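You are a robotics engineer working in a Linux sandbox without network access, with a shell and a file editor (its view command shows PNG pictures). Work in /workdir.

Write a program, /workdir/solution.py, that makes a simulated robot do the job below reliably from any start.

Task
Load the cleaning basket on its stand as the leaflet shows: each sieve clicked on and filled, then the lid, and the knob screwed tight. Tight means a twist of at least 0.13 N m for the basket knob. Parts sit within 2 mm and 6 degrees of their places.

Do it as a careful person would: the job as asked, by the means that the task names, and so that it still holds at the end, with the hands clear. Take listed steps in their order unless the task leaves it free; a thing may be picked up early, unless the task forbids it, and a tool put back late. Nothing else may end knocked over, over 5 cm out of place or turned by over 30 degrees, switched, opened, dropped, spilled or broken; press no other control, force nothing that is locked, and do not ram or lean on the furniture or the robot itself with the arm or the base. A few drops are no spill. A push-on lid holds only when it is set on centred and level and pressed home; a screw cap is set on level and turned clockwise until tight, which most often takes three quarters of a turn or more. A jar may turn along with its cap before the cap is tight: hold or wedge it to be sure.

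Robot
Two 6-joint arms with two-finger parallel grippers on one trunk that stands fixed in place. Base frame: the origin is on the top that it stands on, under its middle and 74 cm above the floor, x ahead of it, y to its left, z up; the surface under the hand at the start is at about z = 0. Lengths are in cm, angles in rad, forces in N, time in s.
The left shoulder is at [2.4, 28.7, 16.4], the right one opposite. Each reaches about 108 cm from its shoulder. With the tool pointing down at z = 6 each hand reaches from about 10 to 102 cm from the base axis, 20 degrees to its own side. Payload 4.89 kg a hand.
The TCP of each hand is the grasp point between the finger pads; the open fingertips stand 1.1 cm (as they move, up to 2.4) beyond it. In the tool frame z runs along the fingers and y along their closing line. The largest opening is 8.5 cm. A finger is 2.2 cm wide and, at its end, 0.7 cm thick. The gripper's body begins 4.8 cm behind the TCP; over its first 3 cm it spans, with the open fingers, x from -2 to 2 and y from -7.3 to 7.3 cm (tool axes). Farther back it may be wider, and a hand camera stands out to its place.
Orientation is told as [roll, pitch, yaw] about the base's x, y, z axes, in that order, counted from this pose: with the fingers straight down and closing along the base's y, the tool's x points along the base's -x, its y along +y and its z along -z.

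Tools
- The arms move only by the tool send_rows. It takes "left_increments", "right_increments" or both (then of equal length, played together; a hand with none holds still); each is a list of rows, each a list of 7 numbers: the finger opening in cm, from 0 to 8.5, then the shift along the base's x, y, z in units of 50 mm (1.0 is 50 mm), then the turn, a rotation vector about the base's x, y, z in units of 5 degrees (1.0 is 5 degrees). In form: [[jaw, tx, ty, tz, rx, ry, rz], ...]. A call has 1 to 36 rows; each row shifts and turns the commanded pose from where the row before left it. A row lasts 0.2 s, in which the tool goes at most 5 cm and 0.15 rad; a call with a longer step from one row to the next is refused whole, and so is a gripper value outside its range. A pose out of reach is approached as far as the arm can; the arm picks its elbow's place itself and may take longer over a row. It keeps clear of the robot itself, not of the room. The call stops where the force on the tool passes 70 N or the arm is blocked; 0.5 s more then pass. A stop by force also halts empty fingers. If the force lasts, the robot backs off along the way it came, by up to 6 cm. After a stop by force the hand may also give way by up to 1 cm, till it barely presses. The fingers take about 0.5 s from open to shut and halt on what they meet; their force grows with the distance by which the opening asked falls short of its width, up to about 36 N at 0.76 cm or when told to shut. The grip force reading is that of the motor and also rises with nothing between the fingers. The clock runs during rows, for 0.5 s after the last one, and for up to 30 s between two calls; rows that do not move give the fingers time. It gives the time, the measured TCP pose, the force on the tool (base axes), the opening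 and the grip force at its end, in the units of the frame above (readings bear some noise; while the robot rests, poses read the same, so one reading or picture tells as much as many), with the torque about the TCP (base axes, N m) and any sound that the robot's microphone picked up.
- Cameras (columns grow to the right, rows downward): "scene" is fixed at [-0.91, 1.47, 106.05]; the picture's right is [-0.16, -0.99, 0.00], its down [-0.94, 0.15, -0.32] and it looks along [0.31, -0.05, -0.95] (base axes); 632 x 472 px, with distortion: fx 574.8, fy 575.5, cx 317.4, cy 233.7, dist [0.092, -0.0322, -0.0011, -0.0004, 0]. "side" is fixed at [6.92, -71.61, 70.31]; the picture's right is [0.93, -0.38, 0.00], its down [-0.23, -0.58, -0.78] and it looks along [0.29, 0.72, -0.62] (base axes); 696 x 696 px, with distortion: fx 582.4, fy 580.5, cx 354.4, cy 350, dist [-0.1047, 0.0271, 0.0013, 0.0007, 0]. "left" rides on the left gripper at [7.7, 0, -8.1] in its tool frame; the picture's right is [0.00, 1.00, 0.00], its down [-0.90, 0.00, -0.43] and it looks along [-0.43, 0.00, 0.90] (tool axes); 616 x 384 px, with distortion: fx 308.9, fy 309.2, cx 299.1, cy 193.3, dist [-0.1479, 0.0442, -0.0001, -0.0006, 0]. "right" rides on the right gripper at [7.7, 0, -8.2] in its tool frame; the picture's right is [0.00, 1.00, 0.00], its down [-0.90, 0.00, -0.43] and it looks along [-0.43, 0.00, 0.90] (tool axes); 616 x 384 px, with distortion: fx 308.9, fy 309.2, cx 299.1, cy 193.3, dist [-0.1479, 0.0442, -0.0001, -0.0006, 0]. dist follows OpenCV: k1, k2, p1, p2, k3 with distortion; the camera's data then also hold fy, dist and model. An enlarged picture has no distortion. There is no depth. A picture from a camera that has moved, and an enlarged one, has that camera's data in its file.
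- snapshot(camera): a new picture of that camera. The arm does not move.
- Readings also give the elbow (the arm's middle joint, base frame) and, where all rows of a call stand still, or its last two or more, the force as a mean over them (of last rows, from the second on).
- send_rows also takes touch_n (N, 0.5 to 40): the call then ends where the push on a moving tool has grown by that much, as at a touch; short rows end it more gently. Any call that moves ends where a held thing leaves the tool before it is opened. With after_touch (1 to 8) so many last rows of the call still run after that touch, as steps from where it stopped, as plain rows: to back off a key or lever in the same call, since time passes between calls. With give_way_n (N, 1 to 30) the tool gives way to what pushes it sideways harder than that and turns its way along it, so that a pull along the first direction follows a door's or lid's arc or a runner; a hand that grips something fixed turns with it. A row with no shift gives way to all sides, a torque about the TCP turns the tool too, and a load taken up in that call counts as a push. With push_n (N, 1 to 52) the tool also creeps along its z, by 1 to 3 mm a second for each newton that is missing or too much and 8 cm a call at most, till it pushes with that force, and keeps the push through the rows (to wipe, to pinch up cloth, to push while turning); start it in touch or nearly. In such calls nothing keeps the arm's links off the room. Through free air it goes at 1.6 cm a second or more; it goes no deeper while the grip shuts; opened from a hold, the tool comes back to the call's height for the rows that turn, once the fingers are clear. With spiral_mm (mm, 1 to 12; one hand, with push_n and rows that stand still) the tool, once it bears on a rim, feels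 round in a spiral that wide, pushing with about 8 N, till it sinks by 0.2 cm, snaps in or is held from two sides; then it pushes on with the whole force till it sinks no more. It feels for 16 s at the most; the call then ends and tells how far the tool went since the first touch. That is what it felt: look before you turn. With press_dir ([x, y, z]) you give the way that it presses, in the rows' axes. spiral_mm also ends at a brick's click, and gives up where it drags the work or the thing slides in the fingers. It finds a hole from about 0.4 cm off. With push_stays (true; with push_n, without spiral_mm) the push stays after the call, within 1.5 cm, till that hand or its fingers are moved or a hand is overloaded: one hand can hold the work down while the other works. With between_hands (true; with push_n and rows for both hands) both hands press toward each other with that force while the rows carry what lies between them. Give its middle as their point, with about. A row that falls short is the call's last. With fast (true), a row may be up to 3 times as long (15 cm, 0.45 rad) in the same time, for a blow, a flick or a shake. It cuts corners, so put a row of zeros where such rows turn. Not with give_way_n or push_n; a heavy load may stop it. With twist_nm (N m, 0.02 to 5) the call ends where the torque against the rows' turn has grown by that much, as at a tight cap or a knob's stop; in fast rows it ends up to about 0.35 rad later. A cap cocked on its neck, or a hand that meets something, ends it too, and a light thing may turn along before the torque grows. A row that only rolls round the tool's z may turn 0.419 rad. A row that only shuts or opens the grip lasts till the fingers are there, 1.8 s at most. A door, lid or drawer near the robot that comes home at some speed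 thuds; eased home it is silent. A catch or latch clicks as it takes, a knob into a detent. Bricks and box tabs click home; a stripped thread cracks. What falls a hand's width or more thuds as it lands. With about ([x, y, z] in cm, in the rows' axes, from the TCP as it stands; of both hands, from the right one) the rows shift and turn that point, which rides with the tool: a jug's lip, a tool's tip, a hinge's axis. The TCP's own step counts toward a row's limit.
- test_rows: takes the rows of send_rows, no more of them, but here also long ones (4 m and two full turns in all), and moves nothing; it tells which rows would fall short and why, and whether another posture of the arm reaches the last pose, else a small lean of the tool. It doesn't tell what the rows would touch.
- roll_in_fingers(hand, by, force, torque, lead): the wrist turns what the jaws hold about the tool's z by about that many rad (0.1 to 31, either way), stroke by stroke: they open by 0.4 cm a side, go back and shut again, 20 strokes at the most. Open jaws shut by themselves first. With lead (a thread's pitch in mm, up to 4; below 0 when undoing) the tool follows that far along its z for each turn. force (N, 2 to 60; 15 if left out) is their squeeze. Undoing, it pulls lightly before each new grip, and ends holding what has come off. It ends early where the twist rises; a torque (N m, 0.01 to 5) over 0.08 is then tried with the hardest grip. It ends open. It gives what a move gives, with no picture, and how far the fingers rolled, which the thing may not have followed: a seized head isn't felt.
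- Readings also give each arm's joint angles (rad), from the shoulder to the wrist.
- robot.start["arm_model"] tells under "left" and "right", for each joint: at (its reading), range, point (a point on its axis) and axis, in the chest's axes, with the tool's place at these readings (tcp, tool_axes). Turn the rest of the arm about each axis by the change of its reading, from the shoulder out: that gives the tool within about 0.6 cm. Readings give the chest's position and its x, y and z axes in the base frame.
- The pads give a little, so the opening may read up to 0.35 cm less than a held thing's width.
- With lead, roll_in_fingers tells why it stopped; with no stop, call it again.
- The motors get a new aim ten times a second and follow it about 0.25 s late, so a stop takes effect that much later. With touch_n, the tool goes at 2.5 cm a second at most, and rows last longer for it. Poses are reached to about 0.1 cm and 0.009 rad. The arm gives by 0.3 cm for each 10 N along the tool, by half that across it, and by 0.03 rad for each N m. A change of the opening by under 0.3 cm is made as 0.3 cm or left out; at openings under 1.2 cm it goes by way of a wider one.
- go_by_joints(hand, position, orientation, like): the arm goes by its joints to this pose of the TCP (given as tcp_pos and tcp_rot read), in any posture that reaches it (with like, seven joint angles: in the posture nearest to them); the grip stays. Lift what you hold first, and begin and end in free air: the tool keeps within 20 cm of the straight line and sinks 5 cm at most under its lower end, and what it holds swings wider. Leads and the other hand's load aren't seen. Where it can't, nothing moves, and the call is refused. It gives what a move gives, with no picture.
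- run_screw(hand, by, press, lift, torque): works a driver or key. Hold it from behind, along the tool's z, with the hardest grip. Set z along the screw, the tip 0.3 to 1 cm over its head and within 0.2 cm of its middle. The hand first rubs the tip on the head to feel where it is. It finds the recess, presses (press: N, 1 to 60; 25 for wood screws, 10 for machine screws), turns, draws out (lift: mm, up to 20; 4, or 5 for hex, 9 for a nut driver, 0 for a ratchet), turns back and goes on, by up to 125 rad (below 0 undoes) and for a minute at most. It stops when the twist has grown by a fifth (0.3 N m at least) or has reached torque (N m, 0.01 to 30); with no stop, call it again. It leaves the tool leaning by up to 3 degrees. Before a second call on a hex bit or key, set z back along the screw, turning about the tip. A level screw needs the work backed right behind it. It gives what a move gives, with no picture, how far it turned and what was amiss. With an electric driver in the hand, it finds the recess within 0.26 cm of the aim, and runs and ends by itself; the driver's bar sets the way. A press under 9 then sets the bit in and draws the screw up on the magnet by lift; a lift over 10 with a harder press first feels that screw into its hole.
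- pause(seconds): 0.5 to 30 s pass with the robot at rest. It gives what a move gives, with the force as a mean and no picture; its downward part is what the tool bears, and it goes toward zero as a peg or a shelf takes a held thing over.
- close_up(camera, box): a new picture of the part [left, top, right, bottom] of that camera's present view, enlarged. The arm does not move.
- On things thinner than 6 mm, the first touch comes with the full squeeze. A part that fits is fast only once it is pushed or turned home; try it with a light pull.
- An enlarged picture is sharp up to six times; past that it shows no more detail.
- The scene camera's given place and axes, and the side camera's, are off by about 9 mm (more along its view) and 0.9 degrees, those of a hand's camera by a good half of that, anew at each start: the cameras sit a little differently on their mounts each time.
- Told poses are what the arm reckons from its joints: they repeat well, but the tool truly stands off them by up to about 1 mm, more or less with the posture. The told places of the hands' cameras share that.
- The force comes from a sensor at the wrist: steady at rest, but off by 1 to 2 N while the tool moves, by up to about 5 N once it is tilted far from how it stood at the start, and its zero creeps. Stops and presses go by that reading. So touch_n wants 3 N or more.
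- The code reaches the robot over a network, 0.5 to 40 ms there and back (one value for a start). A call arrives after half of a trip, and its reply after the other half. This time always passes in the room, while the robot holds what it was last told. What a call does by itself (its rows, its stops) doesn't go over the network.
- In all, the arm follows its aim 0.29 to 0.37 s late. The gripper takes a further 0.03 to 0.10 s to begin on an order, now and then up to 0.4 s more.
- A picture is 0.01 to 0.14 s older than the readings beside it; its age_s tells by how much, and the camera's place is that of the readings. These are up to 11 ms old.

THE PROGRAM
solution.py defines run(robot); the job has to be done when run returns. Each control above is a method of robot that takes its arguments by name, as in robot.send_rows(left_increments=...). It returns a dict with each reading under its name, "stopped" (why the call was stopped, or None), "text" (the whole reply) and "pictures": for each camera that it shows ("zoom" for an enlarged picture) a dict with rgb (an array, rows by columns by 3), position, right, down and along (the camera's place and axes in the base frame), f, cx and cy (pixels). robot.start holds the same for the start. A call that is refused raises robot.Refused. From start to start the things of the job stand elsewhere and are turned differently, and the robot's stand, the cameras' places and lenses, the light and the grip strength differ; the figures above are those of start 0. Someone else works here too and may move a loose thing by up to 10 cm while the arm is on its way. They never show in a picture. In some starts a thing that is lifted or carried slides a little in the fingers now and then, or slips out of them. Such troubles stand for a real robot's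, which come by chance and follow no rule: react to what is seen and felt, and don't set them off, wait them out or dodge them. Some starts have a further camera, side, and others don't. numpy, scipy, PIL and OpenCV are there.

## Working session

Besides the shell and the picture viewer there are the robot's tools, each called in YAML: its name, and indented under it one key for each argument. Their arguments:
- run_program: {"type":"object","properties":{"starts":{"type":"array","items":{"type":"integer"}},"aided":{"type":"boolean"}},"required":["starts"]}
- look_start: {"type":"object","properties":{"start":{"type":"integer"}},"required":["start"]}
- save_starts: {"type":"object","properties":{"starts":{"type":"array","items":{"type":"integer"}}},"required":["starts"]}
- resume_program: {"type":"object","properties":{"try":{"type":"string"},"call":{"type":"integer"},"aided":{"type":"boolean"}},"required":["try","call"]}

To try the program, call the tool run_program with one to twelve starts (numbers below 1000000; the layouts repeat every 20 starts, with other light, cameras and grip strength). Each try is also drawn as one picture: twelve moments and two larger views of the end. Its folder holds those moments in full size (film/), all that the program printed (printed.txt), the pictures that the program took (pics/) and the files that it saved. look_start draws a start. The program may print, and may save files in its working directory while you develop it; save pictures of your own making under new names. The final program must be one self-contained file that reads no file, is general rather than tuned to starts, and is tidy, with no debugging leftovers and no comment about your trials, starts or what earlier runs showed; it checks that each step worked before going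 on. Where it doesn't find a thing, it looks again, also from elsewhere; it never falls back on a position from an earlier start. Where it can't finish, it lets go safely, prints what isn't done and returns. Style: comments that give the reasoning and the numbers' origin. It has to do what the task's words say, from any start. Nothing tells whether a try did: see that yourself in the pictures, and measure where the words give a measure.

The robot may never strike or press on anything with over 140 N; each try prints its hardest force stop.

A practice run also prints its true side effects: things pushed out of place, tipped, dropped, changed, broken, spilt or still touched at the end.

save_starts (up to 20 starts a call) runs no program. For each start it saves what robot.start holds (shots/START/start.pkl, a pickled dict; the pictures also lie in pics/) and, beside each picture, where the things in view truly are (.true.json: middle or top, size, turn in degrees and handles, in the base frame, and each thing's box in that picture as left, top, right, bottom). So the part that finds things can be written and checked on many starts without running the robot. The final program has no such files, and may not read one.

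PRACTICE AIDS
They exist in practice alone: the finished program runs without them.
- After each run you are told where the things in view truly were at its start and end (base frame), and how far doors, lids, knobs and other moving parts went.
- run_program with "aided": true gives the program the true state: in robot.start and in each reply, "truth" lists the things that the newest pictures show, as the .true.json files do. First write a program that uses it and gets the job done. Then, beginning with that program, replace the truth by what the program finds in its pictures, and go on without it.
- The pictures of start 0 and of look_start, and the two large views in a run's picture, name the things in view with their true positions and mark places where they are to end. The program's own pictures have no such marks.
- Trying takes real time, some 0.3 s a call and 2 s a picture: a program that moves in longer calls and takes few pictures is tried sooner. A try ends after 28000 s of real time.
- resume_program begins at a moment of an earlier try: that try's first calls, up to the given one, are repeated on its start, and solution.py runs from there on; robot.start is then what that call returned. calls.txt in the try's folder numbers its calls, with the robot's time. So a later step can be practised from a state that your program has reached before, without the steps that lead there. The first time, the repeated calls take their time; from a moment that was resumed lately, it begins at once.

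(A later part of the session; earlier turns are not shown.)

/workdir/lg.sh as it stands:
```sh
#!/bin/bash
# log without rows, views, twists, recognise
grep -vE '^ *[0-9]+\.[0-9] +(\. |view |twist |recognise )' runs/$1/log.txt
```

run_program:
  starts: [40,42,46,50]
  aided: true

```text
start 40: the program ran to its end; ended at 1312 s after 788 calls; force stops 0; side effects: none; picture: runs/026_start40/film.png
truly, at the start (base frame, cm): empty steel case middle [22.8, -15.6, 2.0], turned -130.0 degrees; empty steel case middle [20.7, -21.5, 2.0], turned -105.0 degrees; empty steel case middle [18.6, -27.3, 2.0], turned -80.0 degrees; gold bezel middle [28.1, -17.5, 1.8], turned -130.0 degrees; gold bezel middle [26.0, -23.4, 1.8], turned -105.0 degrees; gold bezel middle [23.9, -29.2, 1.8], turned -80.0 degrees; copper case cover middle [33.3, -19.4, 1.8], turned -130.0 degrees; copper case cover middle [31.3, -25.2, 1.8], turned -105.0 degrees; copper case cover middle [29.2, -31.1, 1.8], turned -80.0 degrees; gauze lid middle [43.0, -1.5, 0.6], turned -111.0 degrees; red rimmed sieve middle [25.9, 15.9, 1.6], turned 77.0 degrees; yellow rimmed sieve middle [32.9, 33.2, 1.6], turned 126.0 degrees; blue rimmed sieve middle [41.7, 15.3, 2.2], turned -97.0 degrees; basket knob middle [49.4, -22.4, 0.9], turned 55.0 degrees; basket leaflet middle [62.6, 0.0, 13.3], turned -90.0 degrees; winding key middle [38.9, -41.2, 2.3], turned -90.0 degrees
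truly, at the end (base frame, cm): empty steel case middle [22.8, -15.6, 2.0], turned -130.0 degrees; empty steel case middle [20.7, -21.5, 2.0], turned -105.0 degrees; empty steel case middle [18.6, -27.3, 2.0], turned -80.0 degrees; gold bezel middle [28.1, -17.5, 1.8], turned -130.0 degrees; gold bezel middle [26.0, -23.4, 1.8], turned -105.0 degrees; gold bezel middle [23.9, -29.2, 1.8], turned -80.0 degrees; copper case cover middle [33.3, -19.4, 1.8], turned -130.0 degrees; copper case cover middle [31.3, -25.2, 1.8], turned -105.0 degrees; copper case cover middle [29.2, -31.1, 1.8], turned -80.0 degrees; gauze lid middle [46.2, -2.3, 0.6], turned -52.0 degrees; red rimmed sieve middle [30.5, 0.0, 3.8], turned 31.0 degrees; yellow rimmed sieve middle [30.5, 0.0, 6.1], turned 31.0 degrees; blue rimmed sieve middle [30.5, 0.0, 9.0], turned 152.0 degrees; basket knob middle [49.4, -22.4, 0.9], turned 55.0 degrees; pallet anchor middle [32.5, -40.8, 2.7], turned -90.0 degrees; winding key middle [38.9, -41.2, 2.3], turned -90.0 degrees
clicking on the red sieve: dropped on purpose
clicking on the red sieve: dropped on purpose
clicking on the yellow sieve: dropped on purpose
clicking on the yellow sieve: dropped on purpose
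clicking on the blue sieve: dropped on purpose
clicking on the blue sieve: dropped on purpose
setting on the lid: dropped on purpose
setting on the lid: the fingers closed to 0.0 cm on the gauze lid
setting on the lid: the fingers closed to 0.0 cm on the gauze lid
setting on the lid: the fingers closed to 0.0 cm on the gauze lid
setting on the lid: the fingers closed to 0.0 cm on the gauze lid
setting on the lid: the fingers closed to 0.0 cm on the gauze lid
setting on the lid: the fingers closed to 0.0 cm on the gauze lid
setting on the lid: the fingers closed to 0.0 cm on the gauze lid
Not done: setting on the lid, and the steps after it.

start 42: the program ran to its end; ended at 1260 s after 788 calls; force stops 0; side effects: none; picture: runs/026_start42/film.png
truly, at the start (base frame, cm): empty steel case middle [30.3, -15.2, 2.0], turned -102.0 degrees; empty steel case middle [31.2, -21.3, 2.0], turned -77.0 degrees; empty steel case middle [32.0, -27.5, 2.0], turned -52.0 degrees; gold bezel middle [35.9, -14.4, 1.8], turned -102.0 degrees; gold bezel middle [36.7, -20.6, 1.8], turned -77.0 degrees; gold bezel middle [37.5, -26.7, 1.8], turned -52.0 degrees; copper case cover middle [41.4, -13.7, 1.8], turned -102.0 degrees; copper case cover middle [42.3, -19.8, 1.8], turned -77.0 degrees; copper case cover middle [43.1, -25.9, 1.8], turned -52.0 degrees; gauze lid middle [40.4, -0.6, 0.6], turned 34.0 degrees; red rimmed sieve middle [21.3, 13.7, 1.6], turned -109.0 degrees; yellow rimmed sieve middle [36.5, 31.4, 1.6], turned 59.0 degrees; blue rimmed sieve middle [41.9, 15.8, 2.2], turned -91.0 degrees; basket knob middle [21.6, -4.2, 0.9], turned -96.0 degrees; basket leaflet middle [62.5, -4.3, 13.3], turned -87.0 degrees; winding key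 middle [38.9, -41.2, 2.3], turned -90.0 degrees
truly, at the end (base frame, cm): empty steel case middle [30.3, -15.2, 2.0], turned -102.0 degrees; empty steel case middle [31.2, -21.3, 2.0], turned -77.0 degrees; empty steel case middle [32.0, -27.5, 2.0], turned -52.0 degrees; gold bezel middle [35.9, -14.4, 1.8], turned -102.0 degrees; gold bezel middle [36.7, -20.6, 1.8], turned -77.0 degrees; gold bezel middle [37.5, -26.7, 1.8], turned -52.0 degrees; copper case cover middle [41.4, -13.7, 1.8], turned -102.0 degrees; copper case cover middle [42.3, -19.8, 1.8], turned -77.0 degrees; copper case cover middle [43.1, -25.9, 1.8], turned -52.0 degrees; gauze lid middle [30.6, 0.0, 9.7], turned -13.0 degrees; red rimmed sieve middle [30.5, 0.0, 3.8], turned 150.0 degrees; yellow rimmed sieve middle [30.5, 0.0, 6.1], turned 151.0 degrees; blue rimmed sieve middle [30.5, 0.0, 9.0], turned 152.0 degrees; basket knob middle [30.5, 0.0, 11.6], turned -74.0 degrees; pallet anchor middle [32.5, -40.8, 2.7], turned -90.0 degrees; winding key middle [38.9, -41.2, 2.3], turned -90.0 degrees
clicking on the red sieve: dropped on purpose
clicking on the red sieve: dropped on purpose
clicking on the yellow sieve: the yellow sieve is not where it was
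clicking on the yellow sieve: dropped on purpose
clicking on the yellow sieve: dropped on purpose
clicking on the blue sieve: dropped on purpose
clicking on the blue sieve: dropped on purpose
setting on the lid: dropped on purpose
setting on the lid: dropped on purpose
screwing on the knob: dropped on purpose
screwing on the knob: dropped on purpose
screwing on the knob: the left hand did not arrive (stopped in row 6 (left hand): the held thing left the tool; the commanded pose is now the measured one)
Not done: enough, and the steps after it.

start 46: the program ran to its end; ended at 1031 s after 621 calls; force stops 0; side effects: none; picture: runs/026_start46/film.png
truly, at the start (base frame, cm): empty steel case middle [18.7, -12.1, 2.0], turned -149.0 degrees; empty steel case middle [14.8, -17.0, 2.0], turned -124.0 degrees; empty steel case middle [11.0, -21.8, 2.0], turned -99.0 degrees; gold bezel middle [23.1, -15.6, 1.8], turned -149.0 degrees; gold bezel middle [19.2, -20.4, 1.8], turned -124.0 degrees; gold bezel middle [15.4, -25.3, 1.8], turned -99.0 degrees; copper case cover middle [27.5, -19.1, 1.8], turned -149.0 degrees; copper case cover middle [23.6, -23.9, 1.8], turned -124.0 degrees; copper case cover middle [19.7, -28.8, 1.8], turned -99.0 degrees; gauze lid middle [44.6, 1.5, 0.6], turned -95.0 degrees; red rimmed sieve middle [19.6, 14.4, 1.6], turned -56.0 degrees; yellow rimmed sieve middle [36.8, 31.0, 1.6], turned 53.0 degrees; blue rimmed sieve middle [42.6, 14.9, 2.2], turned -92.0 degrees; basket knob middle [35.9, -8.7, 0.9], turned 171.0 degrees; basket leaflet middle [63.3, -4.7, 13.3], turned -89.0 degrees; winding key middle [38.9, -41.2, 2.3], turned -90.0 degrees
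truly, at the end (base frame, cm): empty steel case middle [18.7, -12.1, 2.0], turned -149.0 degrees; empty steel case middle [14.8, -17.0, 2.0], turned -124.0 degrees; empty steel case middle [11.0, -21.8, 2.0], turned -99.0 degrees; gold bezel middle [23.1, -15.6, 1.8], turned -149.0 degrees; gold bezel middle [19.2, -20.4, 1.8], turned -124.0 degrees; gold bezel middle [15.4, -25.3, 1.8], turned -99.0 degrees; copper case cover middle [27.5, -19.1, 1.8], turned -149.0 degrees; copper case cover middle [23.6, -23.9, 1.8], turned -124.0 degrees; copper case cover middle [19.7, -28.8, 1.8], turned -99.0 degrees; gauze lid middle [43.9, -1.4, 0.6], turned -95.0 degrees; red rimmed sieve middle [30.5, 0.0, 3.8], turned -91.0 degrees; yellow rimmed sieve middle [30.5, 0.0, 6.1], turned 31.0 degrees; blue rimmed sieve middle [30.5, 0.0, 9.0], turned 152.0 degrees; basket knob middle [38.3, -11.7, 0.9], turned 170.0 degrees; pallet anchor middle [32.5, -40.7, 2.7], turned -90.0 degrees; winding key middle [38.9, -41.2, 2.3], turned -90.0 degrees
clicking on the red sieve: dropped on purpose
clicking on the red sieve: dropped on purpose
clicking on the yellow sieve: dropped on purpose
clicking on the yellow sieve: dropped on purpose
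clicking on the blue sieve: dropped on purpose
clicking on the blue sieve: dropped on purpose
setting on the lid: dropped on purpose
setting on the lid: the fingers closed to 0.0 cm on the gauze lid
setting on the lid: the fingers closed to 0.0 cm on the gauze lid
setting on the lid: the fingers closed to 0.0 cm on the gauze lid
setting on the lid: the fingers closed to 0.0 cm on the gauze lid
setting on the lid: the fingers closed to 0.0 cm on the gauze lid
setting on the lid: the fingers closed to 0.0 cm on the gauze lid
setting on the lid: the fingers closed to 0.0 cm on the gauze lid
Not done: setting on the lid, and the steps after it.

start 50: the program ran to its end; ended at 788 s after 601 calls; force stops 0; side effects: none; picture: runs/026_start50/film.png
truly, at the start (base frame, cm): empty steel case middle [16.6, -19.4, 2.0], turned -94.0 degrees; empty steel case middle [18.3, -25.3, 2.0], turned -69.0 degrees; empty steel case middle [20.0, -31.3, 2.0], turned -44.0 degrees; gold bezel middle [22.0, -17.9, 1.8], turned -94.0 degrees; gold bezel middle [23.7, -23.8, 1.8], turned -69.0 degrees; gold bezel middle [25.3, -29.8, 1.8], turned -44.0 degrees; copper case cover middle [27.3, -16.3, 1.8], turned -94.0 degrees; copper case cover middle [29.0, -22.3, 1.8], turned -69.0 degrees; copper case cover middle [30.7, -28.3, 1.8], turned -44.0 degrees; gauze lid middle [38.9, 1.1, 0.6], turned -111.0 degrees; red rimmed sieve middle [14.4, 10.3, 1.6], turned 77.0 degrees; yellow rimmed sieve middle [19.4, 28.5, 1.6], turned 137.0 degrees; blue rimmed sieve middle [40.5, 25.9, 2.2], turned 80.0 degrees; basket knob middle [19.0, -7.5, 0.9], turned -109.0 degrees; basket leaflet middle [58.6, 0.0, 13.3], turned -89.0 degrees; winding key middle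 [33.9, -41.2, 2.3], turned -90.0 degrees
truly, at the end (base frame, cm): empty steel case middle [16.6, -19.4, 2.0], turned -94.0 degrees; empty steel case middle [18.3, -25.3, 2.0], turned -69.0 degrees; empty steel case middle [20.0, -31.3, 2.0], turned -44.0 degrees; gold bezel middle [22.0, -17.9, 1.8], turned -94.0 degrees; gold bezel middle [23.7, -23.8, 1.8], turned -69.0 degrees; gold bezel middle [25.3, -29.8, 1.8], turned -44.0 degrees; copper case cover middle [27.3, -16.3, 1.8], turned -94.0 degrees; copper case cover middle [29.0, -22.3, 1.8], turned -69.0 degrees; copper case cover middle [30.7, -28.3, 1.8], turned -44.0 degrees; gauze lid middle [25.5, 0.0, 9.7], turned -179.0 degrees; red rimmed sieve middle [25.5, 0.0, 3.8], turned 31.0 degrees; yellow rimmed sieve middle [25.5, 0.0, 6.1], turned 151.0 degrees; blue rimmed sieve middle [25.5, 0.0, 9.0], turned 33.0 degrees; basket knob middle [25.5, 0.0, 11.6], turned 145.0 degrees; winding key middle [33.9, -41.2, 2.3], turned -90.0 degrees; pallet anchor middle [27.5, -40.8, 2.7], turned -90.0 degrees
clicking on the red sieve: dropped on purpose
clicking on the red sieve: dropped on purpose
clicking on the yellow sieve: the yellow sieve is not where it was
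clicking on the yellow sieve: dropped on purpose
clicking on the yellow sieve: dropped on purpose
clicking on the blue sieve: dropped on purpose
clicking on the blue sieve: dropped on purpose
setting on the lid: dropped on purpose
setting on the lid: dropped on purpose
screwing on the knob: dropped on purpose
Not done: enough, and the steps after it.
```

```bash
cd /workdir; for s in 40 46; do grep -v 'recognise\|  \. ' runs/026_start$s/log.txt | grep -A22 'DROPPED gauze' | cut -c1-170 | head -30; echo; done; for s in 42 50; do ./lg.sh 026_start$s | grep -A14 'DROPPED \(gauze\|basket\)' | grep 'DROPPED\|truth\|found\|stray' | cut -c1-150; done
```

```text
 782.8 DROPPED gauze lid 9 13 [30.53  -0.106 11.952]
 782.8 SETBACK setting on the lid dropped on purpose
 785.1 STEP setting on the lid 1
 787.1    view 253 two_views
 788.8    view 254 two_views
 788.8 inspect gauze lid [-0.242 -0.012 -0.123] [0.005 0.007 0.   ] 0.397 0.389 False
 788.8 RUMMAGE gauze lid [30.576  0.003  6.789]
 794.9    view 255 two_views
 796.4    view 256 two_views
 796.4 stray gauze lid [30.564 -0.026  8.607] [-0.001 -0.003  0.   ] 0.684 0.451
 796.4    truth [([46.2, -2.3, 0.6], 180)]
 807.7    view 257 survey
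 807.7    view 258 survey
 807.7    view 259 survey
 807.7    view 260 survey
 807.7    view 261 survey
 807.7    view 262 survey
 807.7    view 263 survey
 807.7    view 264 survey
 807.7    view 265 survey
 807.7    view 266 survey
 807.7    view 267 survey
 807.7    view 268 survey

 544.0 DROPPED gauze lid 10 14 [30.464  0.026 11.935]
 544.0 SETBACK setting on the lid dropped on purpose
 546.5 STEP setting on the lid 1
 547.9    view 133 two_views
 549.5    view 134 two_views
 549.5 inspect gauze lid [-0.27  -0.009 -0.196] [-0.012 -0.002  0.   ] 0.369 0.408 False
 549.5 RUMMAGE gauze lid [30.484  0.009  6.79 ]
 552.5    view 135 two_views
 554.1    view 136 two_views
 554.1 stray gauze lid [30.5   -0.013  8.634] [ 0.001 -0.005  0.   ] 0.705 0.473
 554.1    truth [([43.9, -1.4, 0.6], 180)]
 562.9    view 137 survey
 562.9    view 138 survey
 562.9    view 139 survey
 562.9    view 140 survey
 562.9    view 141 survey
 562.9    view 142 survey
 562.9 survey left [('steel case', [10.9, -21.9, 1.5]), ('gold bezel', [15.3, -25.3, 1.7]), ('basket knob', [38.2, -11.6, 0.2])] 3
 562.9 RUMMAGE gauze lid [30.464  0.026  0.   ]
 580.2    view 143 two_views
 581.8    view 144 two_views
 581.8 stray gauze lid [33.886  2.464  3.88 ] [0.124 0.481 0.   ] 0.060 -0.025
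 581.8    truth [([43.9, -1.4, 0.6], 180)]

 918.3 DROPPED gauze lid 9 15 [26.973 -4.016 11.962]
 930.7 stray gauze lid [30.444 -0.032  8.634] [0.002 0.003 0.   ] 0.708 0.482
 930.7    truth [([22.6, -8.2, 0.6], 0)]
 941.9 found gauze lid [22.563 -8.093  0.088] [-0.     0.001  0.   ] 0.816
 941.9    truth [([22.6, -8.2, 0.6], 0)]
 983.3 DROPPED gauze lid 3 13 [22.21  -8.507  7.374]
 993.0 found gauze lid [22.193 -8.551  0.013] [ 0.    -0.001  0.   ] 0.853
 993.0    truth [([22.2, -8.6, 0.6], 0)]
1058.0 found basket knob [  9.581 -11.711  -0.201] [ 0.003 -0.001  0.   ] 0.870
1075.9 DROPPED basket knob 6 17 [20.286 -5.7    5.01 ]
1085.6 found basket knob [15.597 -8.074 -0.208] [0.002 0.001 0.   ] 0.925
1085.6    truth [([15.6, -8.2, 0.9], 0)]
1142.6 DROPPED basket knob 10 14 [30.502  0.011 11.957]
1155.5 stray basket knob [30.706 -2.904 10.135] [0.739 0.166 0.   ] 0.273 0.069
1155.5    truth [([17.0, 6.0, 0.9], 0)]
1172.2 found basket knob [17.196  5.902 -0.178] [-0.002 -0.002  0.   ] 0.930
1172.2    truth [([17.0, 6.0, 0.9], 0)]
 613.0 DROPPED gauze lid 3 13 [38.925  1.048  9.681]
 621.8 found gauze lid [38.95   1.149  0.002] [-0.001 -0.003  0.   ] 0.830
 621.8    truth [([39.0, 1.1, 0.6], 0)]
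 650.8 DROPPED gauze lid 4 13 [38.974  1.144 12.014]
 659.8 found gauze lid [39.027  1.107  0.002] [ 0.001 -0.003  0.   ] 0.822
 659.8    truth [([38.9, 1.1, 0.6], 0)]
 705.3 found basket knob [ 11.034 -11.65   -0.205] [ 0.003 -0.001  0.   ] 0.898
 727.2 DROPPED basket knob 12 15 [25.486 -0.028 11.972]
 740.1 stray basket knob [23.262 -1.679  9.279] [ 0.009 -0.007  0.   ] 0.792 0.720
 740.1    truth [([23.3, -1.7, 10.1], 2)]
 740.1 found basket knob [23.262 -1.679  9.279] [ 0.009 -0.007  0.   ] 0.792
 740.1    truth [([23.3, -1.7, 10.1], 2)]
```

```bash
cd /workdir && ls && cat final.sh build.sh && wc -l src/* && ./final.sh
```

```text
build.sh
cal1.py
cal4.pkl
collect.py
collect2.py
collect3.py
data.py
dev.py
dev_collect.py
dev_drop.py
dp.py
ed.py
final.sh
geo1.py
geo2.py
lg.sh
lib0.py
meas.py
mont.py
off.py
pics
recal.py
remount.pkl
runs
sd.py
se.pkl
se.py
se2.py
se3.py
shots
show.py
solution.py
src
src_old
start0
t1.py
t10.py
t11.py
t12.py
t13.py
t14.py
t15.py
t16.py
t17.py
t18.py
t19.py
t2.py
t20.py
t3.py
t4.py
t5.py
t6.py
t7.py
t8.py
t9.py
v
#!/bin/bash
# final build: sources without trace lines
cd /workdir; cat src/[a-y]_*.py | grep -vE '^\s*trace\(' > solution.py; python -c "import ast;ast.parse(open('solution.py').read())"; grep -c trace solution.py; wc -l solution.py; awk 'length>120' solution.py | wc -l
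#!/bin/bash
# dev build: sources + logging hooks (+ further files)
cd /workdir; cat src/[a-y]_*.py dev.py "$@" > solution.py; python -m pyflakes solution.py 2>/dev/null | head; python -c "import ast;ast.parse(open('solution.py').read())"; wc -l solution.py
   25 src/a_head.py
   80 src/b_geom.py
   88 src/c_parts.py
  191 src/d_view.py
  151 src/e_find.py
  211 src/f_hand.py
  138 src/g_bench.py
   74 src/h_grip.py
  343 src/i_work.py
  182 src/j_job.py
 1483 total
0
1469 solution.py
1
```

```bash
cd /workdir && cat src/a_head.py src/b_geom.py src/c_parts.py
```

```text
"""Load the cleaning basket on its stand and screw its knob tight.

The leaflet's order: red sieve, three steel cases, yellow sieve, three gold
bezels, blue sieve, three copper covers, gauze lid, knob.

Every part is round, so each is described by the circles of its edges.  The
hand cameras are first calibrated on the fixed stand.  Then each part is found,
gripped, measured in the fingers, set on its seat and checked there; a step that
did not work is begun again from a fresh look.

Lengths are in cm, angles in rad, forces in N, all in the robot's base frame.
"""
from dataclasses import dataclass, field, replace
from typing import NamedTuple

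import cv2
import numpy as np
from scipy.fft import fft2, ifft2
from scipy.ndimage import distance_transform_edt, gaussian_filter1d, maximum_filter
from scipy.optimize import least_squares
from scipy.spatial.transform import Rotation

UP = np.array([0.0, 0.0, 1.0])
LEVEL = np.zeros(3)
THIRD = 2 * np.pi / 3


# ------------------------------------------------------------------ geometry

def turn(vector):
    """Rotation matrix of a rotation vector."""
    return Rotation.from_rotvec(vector).as_matrix()


def heading(angle):
    """Level unit vector(s) at the given angle(s) from the base's x."""
    angle = np.asarray(angle, float)
    return np.stack([np.cos(angle), np.sin(angle), 0 * angle], -1)


def wrap(angle, period=2 * np.pi):
    """The angle's equivalent that lies nearest to zero."""
    return (angle + period / 2) % period - period / 2


def at_height(point, z):
    return np.array([point[0], point[1], z], float)


def apart(a, b):
    """Distance between two points as seen from above."""
    return float(np.hypot(a[0] - b[0], a[1] - b[1]))


def lean_of(axis):
    """The level rotation vector that tips the vertical onto the given axis."""
    side = np.cross(UP, axis)
    size = np.linalg.norm(side)
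    return side * np.arctan2(size, axis[2]) / max(size, 1e-9)


def square(middle, cells, pitch):
    """A level grid of places, so many cells to each side of its middle."""
    return middle + pitch * np.stack(np.mgrid[-cells:cells + 1, -cells:cells + 1, :1], -1)[:, :, 0]


def tool_axes(yaw, lean=LEVEL):
    """The tool's axes (columns): pointing down, turned by yaw, then leaned."""
    return turn(lean) @ turn(yaw * UP) @ np.diag([-1.0, 1.0, -1.0])


def tip_reach(opening):
    """How far the fingertips stand beyond the TCP; they swing on an arc."""
    return float(np.interp(opening, [0, 2, 3, 4, 5, 6, 8.5],
                           [2.40, 2.43, 2.37, 2.26, 2.12, 1.90, 1.10]))


class Pose(NamedTuple):
    """Where the TCP is, and how the tool is turned and leaned there."""
    place: np.ndarray
    yaw: float = 0.0
    lean: np.ndarray = LEVEL

    @property
    def axes(self):
        return tool_axes(self.yaw, self.lean)

    @property
    def leaning(self):
        return np.linalg.norm(self.lean) > 0.1

    def at(self, place):
        return self._replace(place=place)

    def back(self, distance):
        """This pose drawn back along the fingers."""
        return self.at(self.place - distance * self.axes[:, 2])

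    def above(self, height):
        """This pose raised to at least a height."""
        return self.at(at_height(self.place, max(self.place[2], height)))

    def clear(self, height):
        """This pose drawn back along the fingers to at least a height."""
        return self.back(max(height - self.place[2], 0) / -self.axes[2, 2])


# --------------------------------------------------------------------- parts

def ring_marks(*circles):
    """Points and tangents of circles (radius, height) about a seat on the x axis."""
    angles = np.arange(48) * np.pi / 24
    points = [radius * heading(angles) + [SEAT_RADIUS, 0, height] for radius, height in circles]
    return np.concatenate(points), np.tile(heading(angles + np.pi / 2), (len(circles), 1))


def line_marks(height, *lines):
    """Points and tangents of level lines (x0, y0, x1, y1)."""
    ends = np.insert(np.reshape(lines, (-1, 2, 2)), 2, height, axis=2)
    points = np.linspace(ends[:, 0], ends[:, 1], 12, axis=1)
    ways = ends[:, 1] - ends[:, 0]
    return points.reshape(-1, 3), np.repeat(ways / np.linalg.norm(ways, axis=1)[:, None], 12, 0)


@dataclass(frozen=True, eq=False)
class Kind:
    """The shape of a part.  Heights count from its underside."""
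    name: str
    circles: tuple      # edges: radius, height, and 'all' or the half that shows
    radius: float
    height: float
    tint: tuple = ()    # a ring (radius, height) and its colour: log R/G, log B/G
    width: float = 0.0  # of the place where it is gripped
    tips: float = 0.0   # height of the fingertips in that grip
    marks: tuple = ()   # edges that show how it is turned ...
    folds: int = 1      # ... and how often they repeat round the axis
    pegs: tuple = ()    # radius and height of a sieve's three seats


SEAT_RADIUS = 3.1  # the sieves' seats and the stand's screws lie this far out
SIEVE_EDGES = ((5.35, 2.09, 'all'), (5.62, 2.08, 'all'), (0.84, 2.33, 'all'))

STAND = Kind('stand', ((4.2, 0.06, 'near'), (4.17, 0.87, 'far'), (4.06, 1.02, 'near'),
                       (1.37, 2.2, 'all'), (0.36, 3.0, 'all')),
             4.2, 3.0, marks=ring_marks((0.35, 1.02)), folds=3)
# A sieve is held by its hub, with the tips above its pegs.
RED = Kind('red sieve', SIEVE_EDGES + ((0.36, 3.13, 'all'),), 5.65, 3.1, (5.49, 2.09, 0.85, -0.1),
           1.68, 1.58, ring_marks((1.0, 1.4)), 3, (1.2, 1.4))
YELLOW = replace(RED, name='yellow sieve', tint=(5.49, 2.09, 0.2, -1.05),
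                 marks=ring_marks((1.12, 1.2)), pegs=(1.32, 1.2))
BLUE = replace(RED, name='blue sieve', circles=SIEVE_EDGES + ((0.21, 4.42, 'all'),), height=4.4,
               tint=(5.49, 2.09, -0.33, 0.45), marks=ring_marks((1.93, 0.7), (1.62, 0.55)), pegs=(1.93, 0.7))
LID = Kind('gauze lid', ((5.35, 0.27, 'all'), (5.62, 0.3, 'all'), (1.1, 1.09, 'far'), (0.34, 1.09, 'all')),
           5.65, 1.1, (5.49, 0.3, 0.0, 0.0), 2.2, 0.43)
# A case is held by the ends of its lugs, which squares it up with the pads.
CASE = Kind('steel case', ((1.375, 0.82, 'all'), (1.54, 0.82, 'all'), (1.315, 0.75, 'far'),
                           (1.605, 0.74, 'near'), (1.605, 0.05, 'near'), (1.315, 0.03, 'far')),
            2.15, 0.85, (1.45, 0.82, 0.0, 0.05), 3.92, 0.12,
            line_marks(0.48, (1.69, -0.65, 1.69, 0.65), (1.83, -0.65, 1.83, 0.65),
                       (1.4, 1.02, 1.9, 1.0), (1.4, -1.02, 1.9, -1.0)), 2)
# A bezel and a cover have only 0.3 cm of upright side, so the tips reach past it.
BEZEL = Kind('gold bezel', ((1.44, 0.5, 'all'), (1.632, 0.5, 'all'), (1.74, 0.37, 'all'), (1.74, 0.0, 'near')),
             1.75, 0.5, (1.54, 0.5, 0.18, -0.41), 3.45, -0.18)
COVER = Kind('copper cover', ((1.54, 0.32, 'all'), (1.533, 0.05, 'near'), (0.896, 0.49, 'all'), (0.965, 0.5, 'all')),
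             1.55, 0.5, (1.2, 0.45, 0.31, -0.27), 3.05, -0.18)
KNOB = Kind('basket knob', ((1.30, 1.53, 'all'), (0.83, 1.72, 'all'), (0.9, 1.56, 'near'), (1.33, 0.48, 'near')),
            1.35, 1.72, (1.1, 1.53, 0.18, -0.67), 2.67, 0.5)
# The small parts wait on the posts of a wooden board, each round a spigot.
POST_HEIGHT = 1.6
POSTS = [Kind('post', ((size, 0.23, 'all'), (size + 0.07, 0, 'near'), (size + 0.32, 0, 'all'),
                       (size + 0.35, -0.75, 'near')), size + 0.35, 0.23) for size in (1.14, 1.26)]
DISCS = (RED, YELLOW, BLUE, LID)
SMALL = (CASE, BEZEL, COVER, KNOB)
THREEFOLD = (CASE, BEZEL, COVER)  # there are three of each of these, and one of the others


@dataclass(eq=False)
class Thing:
    """A part at a pose: the middle of its underside, its lean and its turn."""
    kind: Kind
    base: np.ndarray
    lean: np.ndarray = field(default_factory=LEVEL.copy)
    bearing: float = 0.0
    match: float = 0.0  # share of its edges that the picture showed

    @property
    def tilt(self):
        return float(np.linalg.norm(self.lean))

    @property
    def tipped(self):
        """Its lean, where that is more than a measure's own error."""
        return self.lean if self.tilt > 0.06 else LEVEL
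```

```bash
cd /workdir && cat src/d_view.py src/e_find.py
```

```text
# ------------------------------------------------------------------ pictures

class View:
    """A picture together with the pose and lens of the camera that took it."""

    def __init__(self, picture, origin, axes, tool):
        # The square root evens out the contrast of dim and of bright edges.
        self.rgb = np.asarray(picture['rgb'])
        self.img = cv2.GaussianBlur(16 * np.sqrt(self.rgb.astype(np.float32)), (0, 0), 0.9)
        self.origin, self.axes = origin, axes
        self.tool = tool  # TCP, tool axes and opening of the hand that carries the camera
        self.screens = []  # middles of the sieves' floors and rims that may hide something
        self.focal = np.array([picture['f'], picture.get('fy') or picture['f']], float)
        self.centre = np.array([picture['cx'], picture['cy']], float)
        dist = picture.get('dist')
        self.dist = np.zeros(5) if dist is None else np.asarray(dist, float)
        self.size = np.array(self.rgb.shape[1::-1], float)

    def project(self, points):
        """Pixel places of points; what is far outside the view lands outside."""
        local = (points - self.origin) @ self.axes.T
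        depth = np.maximum(local[..., 2], 0.1)
        x, y = local[..., 0] / depth, local[..., 1] / depth
        k1, k2, p1, p2, k3 = self.dist
        r2 = np.minimum(x * x + y * y, 2.5)
        gain = 1 + r2 * (k1 + r2 * (k2 + r2 * k3))
        return np.stack([x * gain + 2 * p1 * x * y + p2 * (r2 + 2 * x * x),
                         y * gain + 2 * p2 * x * y + p1 * (r2 + 2 * y * y)],
                        -1) * self.focal + self.centre

    def scale(self, point):
        """Pixels per cm at a point."""
        return self.focal[0] / max((point - self.origin) @ self.axes[2], 1.0)

    def sees(self, points):
        """Which points lie in the picture, and not behind a finger or the basket."""
        pixels = self.project(points)
        seen = np.all((pixels > 2) & (pixels < self.size - 3), -1)
        for middle in self.screens:
            t = (middle[2] - points[..., 2:]) / (self.origin[2] - points[..., 2:])
            crossing = points + t * (self.origin - points)
            seen &= (t[..., 0] < 0) | (np.linalg.norm(crossing - middle, axis=-1) > RED.radius)
        tcp, axes, opening = self.tool
        eye, ray = (self.origin - tcp) @ axes, (points - self.origin) @ axes
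        # The fingers fill |x| < 1.1 and |y| > opening / 2 of the tool frame.
        # Find where the line of sight first gets into both.
        t = np.maximum((eye[0] - 1.15) / np.maximum(-ray[..., 0], 1e-6),
                       (opening / 2 - 0.08) / np.maximum(np.abs(ray[..., 1]), 1e-6))
        hit = eye + t[..., None] * ray
        behind = (t < 1) & (hit[..., 2] < tip_reach(opening) + 0.1)
        return seen & ~(behind & ((hit[..., 0] > -1.15) | (hit[..., 2] < -1.5)))

    def sample(self, pixels, img=None):
        """Colours at pixel places given as rows by columns by 2."""
        return cv2.remap(self.img if img is None else img, pixels.astype(np.float32),
                         None, cv2.INTER_LINEAR, borderMode=cv2.BORDER_REPLICATE)

    def colour(self, points):
        """Median colour (0 to 255) of those of the points that are in sight."""
        points = points[self.sees(points)]
        if len(points) == 0:
            return np.zeros(3)
        return (np.median(self.sample(self.project(points)[None])[0], 0) / 16) ** 2

    def across(self, points, tangents):
        """Pixel places of points on a curve, and the curve's normals there."""
        pixels = self.project(points)
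        along = self.project(points + 0.01 * tangents) - pixels
        along /= np.linalg.norm(along, axis=-1, keepdims=True) + 1e-12
        return pixels, np.stack([along[..., 1], -along[..., 0]], -1)

    def edginess(self, points, tangents):
        """Near 1 where an edge runs right on the curve, 0 on blank or busy ground."""
        pixels, normal = self.across(points, tangents)
        step = max(1.0, 0.02 * self.scale(points.reshape(-1, 3).mean(0)))

        def rise(way, aside=0):
            middle = pixels + aside * step * normal
            return ((self.sample(middle + step * way) - self.sample(middle - step * way)) ** 2).sum(-1)

        over, along = rise(normal), rise(normal[..., ::-1] * [-1, 1])
        steepest = np.maximum(over, np.maximum(rise(normal, -1.5), rise(normal, 1.5)))
        return (over - along) / (steepest + along + 4 * GRAIN ** 2) * self.sees(points)

    def edges(self, points, tangents, width):
        """The best edge within about `width` of each point: places, normals, weights."""
        pixels, normal = self.across(points, tangents)
        sigma = max(1.2, width * self.scale(points.mean(0)))
        steps = np.arange(-int(2.5 * sigma) - 3, int(2.5 * sigma) + 4)
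        line = self.sample(pixels[:, None] + steps[:, None] * normal[:, None])
        rise = np.linalg.norm(line[:, 2:] - line[:, :-2], axis=-1)
        before, here, after = rise[:, :-2], rise[:, 1:-1], rise[:, 2:]
        steps = steps[2:-2]
        merit = ((here >= after) & (here > before)) * here ** 2 / (here ** 2 + 4 * GRAIN ** 2)
        merit = merit * np.exp(-0.5 * (steps / sigma) ** 2)
        best = np.arange(len(points)), merit.argmax(1)
        bend = np.minimum(before[best] - 2 * here[best] + after[best], -1e-6)
        shift = steps[best[1]] + np.clip(0.5 * (before[best] - after[best]) / bend, -0.5, 0.5)
        return pixels + shift[:, None] * normal, normal, merit[best] * self.sees(points)


GRAIN = 1.8  # slope (levels a pixel) that the pictures' grain alone can make


def outline(view, circles, base, lean):
    """Points and tangents on those arcs of a part's circles that face the view."""
    eye = (view.origin - base) @ turn(lean)
    facing = np.arctan2(eye[1], eye[0])
    points, tangents = [], []
    for radius, height, side in circles:
        count = int(np.clip(36 * np.sqrt(radius), 16, 90))
        if side == 'all':
            angles = facing + np.arange(count) * 2 * np.pi / count
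        else:
            angles = facing + np.linspace(-1.3, 1.3, count // 2) + (np.pi if side == 'far' else 0)
        points.append(radius * heading(angles) + height * UP)
        tangents.append(heading(angles + np.pi / 2))
    return np.concatenate(points), np.concatenate(tangents)


def edge_field(view, grid, pitch):
    """The edges of the picture laid onto a grid: cosine and sine of twice their angle."""
    finer = view.scale(grid.reshape(-1, 3).mean(0)) * pitch
    img = cv2.GaussianBlur(view.img, (0, 0), 0.5 * finer) if finer > 1.5 else view.img
    flat = view.sample(view.project(grid), img)
    gx, gy = (cv2.Sobel(flat, cv2.CV_32F, *order, scale=1 / 8) for order in ((0, 1), (1, 0)))
    # Measured against the steepest slope nearby, faint edges count as much as
    # strong ones, and each stays thin.
    steepest = cv2.dilate((gx * gx + gy * gy).sum(-1), np.ones((3, 3)))
    norm = view.sees(grid) / (steepest + (GRAIN * min(finer, 1.0)) ** 2)
    return [(part.sum(-1) * norm).astype(np.float32) for part in (gx * gx - gy * gy, 2 * gx * gy)]


def circle_score(view, circle, middle, tipped, cells, pitch):
    """How well a circle fits the picture at each place of a square grid in its plane."""
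    radius, height, side = circle
    rim = int(radius / pitch) + 3
    grid = middle + square(height * UP, cells + rim, pitch) @ tipped.T
    x, y = np.mgrid[-rim:rim + 1, -rim:rim + 1] * pitch
    angle = np.arctan2(y, x)
    ring = np.exp(-0.5 * ((np.hypot(x, y) - radius) / (0.5 * pitch)) ** 2)
    if side != 'all':
        ring *= (heading(angle) @ ((view.origin - middle) @ tipped)) * (1 if side == 'near' else -1) > 0
    return sum(cv2.filter2D(slopes, -1, (ring * wave(2 * angle) / ring.sum()).astype(np.float32))
               for slopes, wave in zip(edge_field(view, grid, pitch), (np.cos, np.sin)))[rim:-rim, rim:-rim]


def detect(views, circles, middle, half, pitch, least, lean=LEVEL):
    """Places within `half` of `middle`, in one plane with it, where a part with these
    circles shows: a list of (score, place), best first."""
    cells, tipped = int(half / pitch), turn(lean)
    shares = [np.sqrt(radius) * (1.0 if side == 'all' else 0.5) for radius, _, side in circles]
    score = sum(share * circle_score(view, circle, middle, tipped, cells, pitch)
                for circle, share in zip(circles, shares) for view in views) / sum(shares) / len(views)
    peak = score == maximum_filter(score, int(2.0 / pitch) | 1)
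    found = [(float(score[i, j]), middle + pitch * tipped @ [i - cells, j - cells, 0])
             for i, j in np.argwhere(peak & (score > least))]
    return sorted(found, key=lambda item: -item[0])


def fit(views, circles, base, slack, widths, lean=LEVEL):
    """Draw a part's circles onto the edges that lie within each of the widths in turn.

    `slack` tells how far x, y, z and the two leans may be from the guess.
    Returns the middle of the part's base, its lean and how well it matches."""
    guess = np.r_[base, lean[0], lean[1]]
    pose = guess.copy()

    def placed(pose, points):
        return points @ turn([pose[3], pose[4], 0]).T + pose[:3]

    def misses(pose):
        offs = [(((view.project(placed(pose, points)) - pixels) * normal).sum(1) / view.scale(base), weight)
                for view, points, _, pixels, normal, weight in drawn]
        # In units of 0.1 cm for one point, as neighbouring points err alike.
        return np.concatenate([weight * off / np.sqrt(1 + np.abs(off) / (0.4 * width)) / 0.1
                               for off, weight in offs] + [(pose - guess) / slack])

    for width in widths:
        drawn = []
        for view in views:
            points, tangents = outline(view, circles, pose[:3], [*pose[3:], 0])
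            tangents = tangents @ turn([*pose[3:], 0]).T
            drawn.append((view, points, tangents, *view.edges(placed(pose, points), tangents, width)))
        pose = least_squares(misses, pose, x_scale=slack, max_nfev=15).x
    match = np.mean([view.edginess(placed(pose, points)[None], tangents[None]).sum()
                     / max(view.sees(placed(pose, points)).sum(), len(points) / 2)
                     for view, points, tangents, *_ in drawn])
    return pose[:3], np.array([pose[3], pose[4], 0]), float(match)


def bearing_of(views, kind, base, lean):
    """How a part is turned about its axis."""
    angles = np.radians(np.arange(0, 360, 0.5))
    spins = turn(lean) @ turn(angles[:, None] * UP)
    points, tangents = (np.einsum('aij,nj->ani', spins, part) for part in kind.marks)
    points = points + base
    shown = sum(view.edginess(points, tangents) for view in views).sum(1).reshape(kind.folds, -1).sum(0)
    seen = sum(1 * view.sees(points) for view in views).sum(1).reshape(kind.folds, -1).sum(0)
    return float(angles[gaussian_filter1d(shown / np.maximum(seen, points.shape[1]), 2, mode='wrap').argmax()])


def measure(views, kind, near, half, depth, lean=LEVEL, tilt=0.1):
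    """The pose of a part that shows within `half` of a place, and within `depth`
    of its height and `tilt` of a lean.  Its size in a picture tells how far off it is."""
    sight = near + kind.height / 2 * UP - np.mean([view.origin for view in views], 0)
    # A small part has edges only 0.07 cm apart, which takes the finest grid.
    pitch = max(0.07 if kind.radius > 3 else 0.05 if half > 1 else 0.025, half / 60)
    # From one height to the next its outline grows by under half a cell.
    steps = int(np.ceil(depth / (min(0.013, 0.26 * pitch) * abs(sight[2]))))
    places = [found for rise in np.linspace(-depth, depth, 2 * steps + 1)
              for found in detect(views, kind.circles, near + sight * rise / sight[2], half, pitch, 0.05, lean)[:1]]
    places.sort(key=lambda found: -found[0])
    widths = min(pitch, 0.05) * np.array([1.2, 1.0, 0.7, 0.7])
    fits = [fit(views, kind.circles, place, (1, 1, depth, tilt, tilt), widths, lean) for _, place in places[:3]]
    base, lean, match = max(fits, key=lambda found: found[2], default=(near, lean, 0.0))
    return Thing(kind, base, lean, bearing_of(views, kind, base, lean) if kind.marks else 0.0, match)


def cast(view, points, height):
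    """Where the lines of sight to points cross a height, as x + iy."""
    rays = points - view.origin
    return (view.origin + rays * (height - view.origin[2]) / rays[:, 2:]) @ [1, 1j, 0]


def is_free(kind, bases, others):
    """Whether parts with their bases at these places would stay out of other parts.
    One of the same kind still gives a fair match from 1 cm over it."""
    free = np.ones(bases.shape[:-1], bool)
    for other in others:
        off = bases - other.base
        over = 1.5 if other.kind is kind else 0.8 * other.kind.circles[0][1]
        free &= (np.hypot(off[..., 0], off[..., 1]) > 0.7 * other.kind.radius) | (off[..., 2] > over)
    return free


def aslant(views, kind, middle, others):
    """For each lean up to 0.8 rad, the best place for a part whose base lies within its
    radius of `middle`, or over it: score, base and lean."""
    pitch, cells, size = max(kind.circles)[0] / 22, 22, 52
    grids = np.array([square(middle + (z + kind.height / 2) * UP, size, pitch)
                      for z in np.arange(0, 1.6 + 0.6 * kind.radius, 1.5 * pitch)])
    fields = [np.array([edge_field(view, grid, pitch) for grid in grids]) for view in views]
    spectra = [fft2(field[:, 0] + 1j * field[:, 1]) for field in fields]
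    inner = np.s_[:, size - cells:size + cells + 1, size - cells:size + cells + 1]
    bases = grids[inner] - kind.height / 2 * UP
    free, centre = is_free(kind, bases, others), grids[len(grids) // 2, size, size]
    for ring in range(6):
        for angle in np.linspace(0, 2 * np.pi, max(6 * ring, 1), endpoint=False):
            lean, total = 0.15 * ring * heading(angle), 0
            for view, spectrum in zip(views, spectra):
                # The part's outline as this view casts it onto a level grid.
                points, tangents = outline(view, kind.circles, centre, lean)
                points, ahead = (cast(view, centre + (part - kind.height / 2 * UP) @ turn(lean).T, centre[2])
                                 for part in (points, points + 0.01 * tangents))
                cell = np.round((points - centre @ [1, 1j, 0]) / pitch)
                kernel = np.zeros(spectrum.shape[1:], np.complex64)
                np.add.at(kernel, (cell.real.astype(int), cell.imag.astype(int)),
                          -np.exp(2j * np.angle(ahead - points)) / len(points))
                total = total + spectrum * fft2(kernel).conj()
            score = ifft2(total).real[inner] * free
            base = bases.reshape(-1, 3)[score.argmax()] + kind.height / 2 * (UP - turn(lean) @ UP)
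            yield score.max(), base, lean


def distinct(things, count):
    """The first so many things that differ from each other in place or lean."""
    kept = []
    for thing in things:
        if len(kept) < count and all(np.linalg.norm(thing.base - other.base) / thing.kind.radius
                                     + np.linalg.norm(thing.lean - other.lean) > 0.25 for other in kept):
            kept.append(thing)
    return kept


def stray(views, kind, middle, others):
    """The best match for a part that lies anyhow within about 5 cm of a place."""
    def drawn(thing, shift=LEVEL, tip=LEVEL):
        base, lean, match = fit(views, kind.circles, thing.base + shift, (1, 1, 1, 0.3, 0.3),
                                kind.radius ** 0.5 * np.array([0.06, 0.04, 0.03]), thing.lean + tip)
        return Thing(kind, base, lean, 0.0, match)

    def best_first(things):
        things = [thing if is_free(kind, thing.base, others) else replace(thing, match=0.0) for thing in things]
        return sorted(things, key=lambda thing: -merit(views, thing))

    tiles = square(middle, int(kind in SMALL), 2 * max(kind.circles)[0]).reshape(-1, 3)
    found = sorted((found for tile in tiles for found in aslant(views, kind, tile, others)), key=lambda item: -item[0])
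    things = best_first(drawn(thing) for thing in distinct([Thing(kind, *pose) for _, *pose in found], 30))
    # A ring's many edges let a fit settle on the wrong ones, so it is shaken a few times.
    for _ in range(2):
        things = best_first(things[:3] + [drawn(thing, rise * UP, 0.12 * heading(angle)) for thing in distinct(things, 2)
                                          for angle in np.arange(4) * np.pi / 2 for rise in (-0.15, 0.15)])
    # The views tell little of a flat part's lean, so in doubt it counts as level.
    tilted = measure(views, kind, things[0].base, 0.2, 0.1, things[0].lean)
    return best_first([replace(tilted, match=tilted.match - 0.04),
                       measure(views, kind, tilted.base, 1.1, 1.0, tilt=0.05)])[0]


def hue(view, thing, radius, height):
    """The colour on a circle about a thing's axis, less its brightness: log R/G, log B/G."""
    ring = (radius * heading(np.arange(40) * np.pi / 20) + height * UP) @ turn(thing.lean).T
    red, green, blue = np.log(view.colour(thing.base + ring) + 3)
    return np.array([red - green, blue - green])


def off_colour(view, thing):
    """How far a part's colour is from that of its kind."""
    return float(np.linalg.norm(hue(view, thing, *thing.kind.tint[:2]) - thing.kind.tint[2:]))


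def merit(views, thing):
    """How well a measured part agrees with its kind in outline and colour."""
    return thing.match - 0.4 * min(off_colour(view, thing) for view in views)


def is_post(view, ring):
    """Whether what looks like a ring is an empty post of the board: of one colour
    throughout, and better matched by a post's edges."""
    if np.linalg.norm(hue(view, ring, *ring.kind.tint[:2]) - hue(view, ring, 0.6, 0.2)) > 0.15:
        return False
    sight = ring.base - view.origin
    shoulder = ring.base + sight * (POST_HEIGHT - ring.base[2]) / sight[2]
    return max(measure([view], post, shoulder, 1.1, 0.3).match for post in POSTS) > ring.match


def recognise(view, kinds, near, half, depth):
    """What, of these kinds, best matches the thing near a place."""
    things = [measure([view], kind, near, half, depth, tilt=0.05) for kind in kinds]
    trace('      recognise', near, [(t.kind.name[:6], round(t.match, 2), round(off_colour(view, t), 2)) for t in things], max(things, key=lambda t: t.match).base)
    return max(things, key=lambda thing: merit([view], thing))


def is_clear(views, thing, least):
    """Whether a measured part truly is one of its kind.  Only their colours, 0.9 apart,
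    tell the sieves from each other; glare may bleach a metal part by nearly that much."""
    off = min(off_colour(view, thing) for view in views)
    on_board = thing.kind in (CASE, BEZEL) and thing.base[2] < POST_HEIGHT + 0.5
    return (thing.match > least and off < (0.5 if thing.kind in DISCS else 0.85)
            and not (on_board and is_post(views[0], thing)))
```

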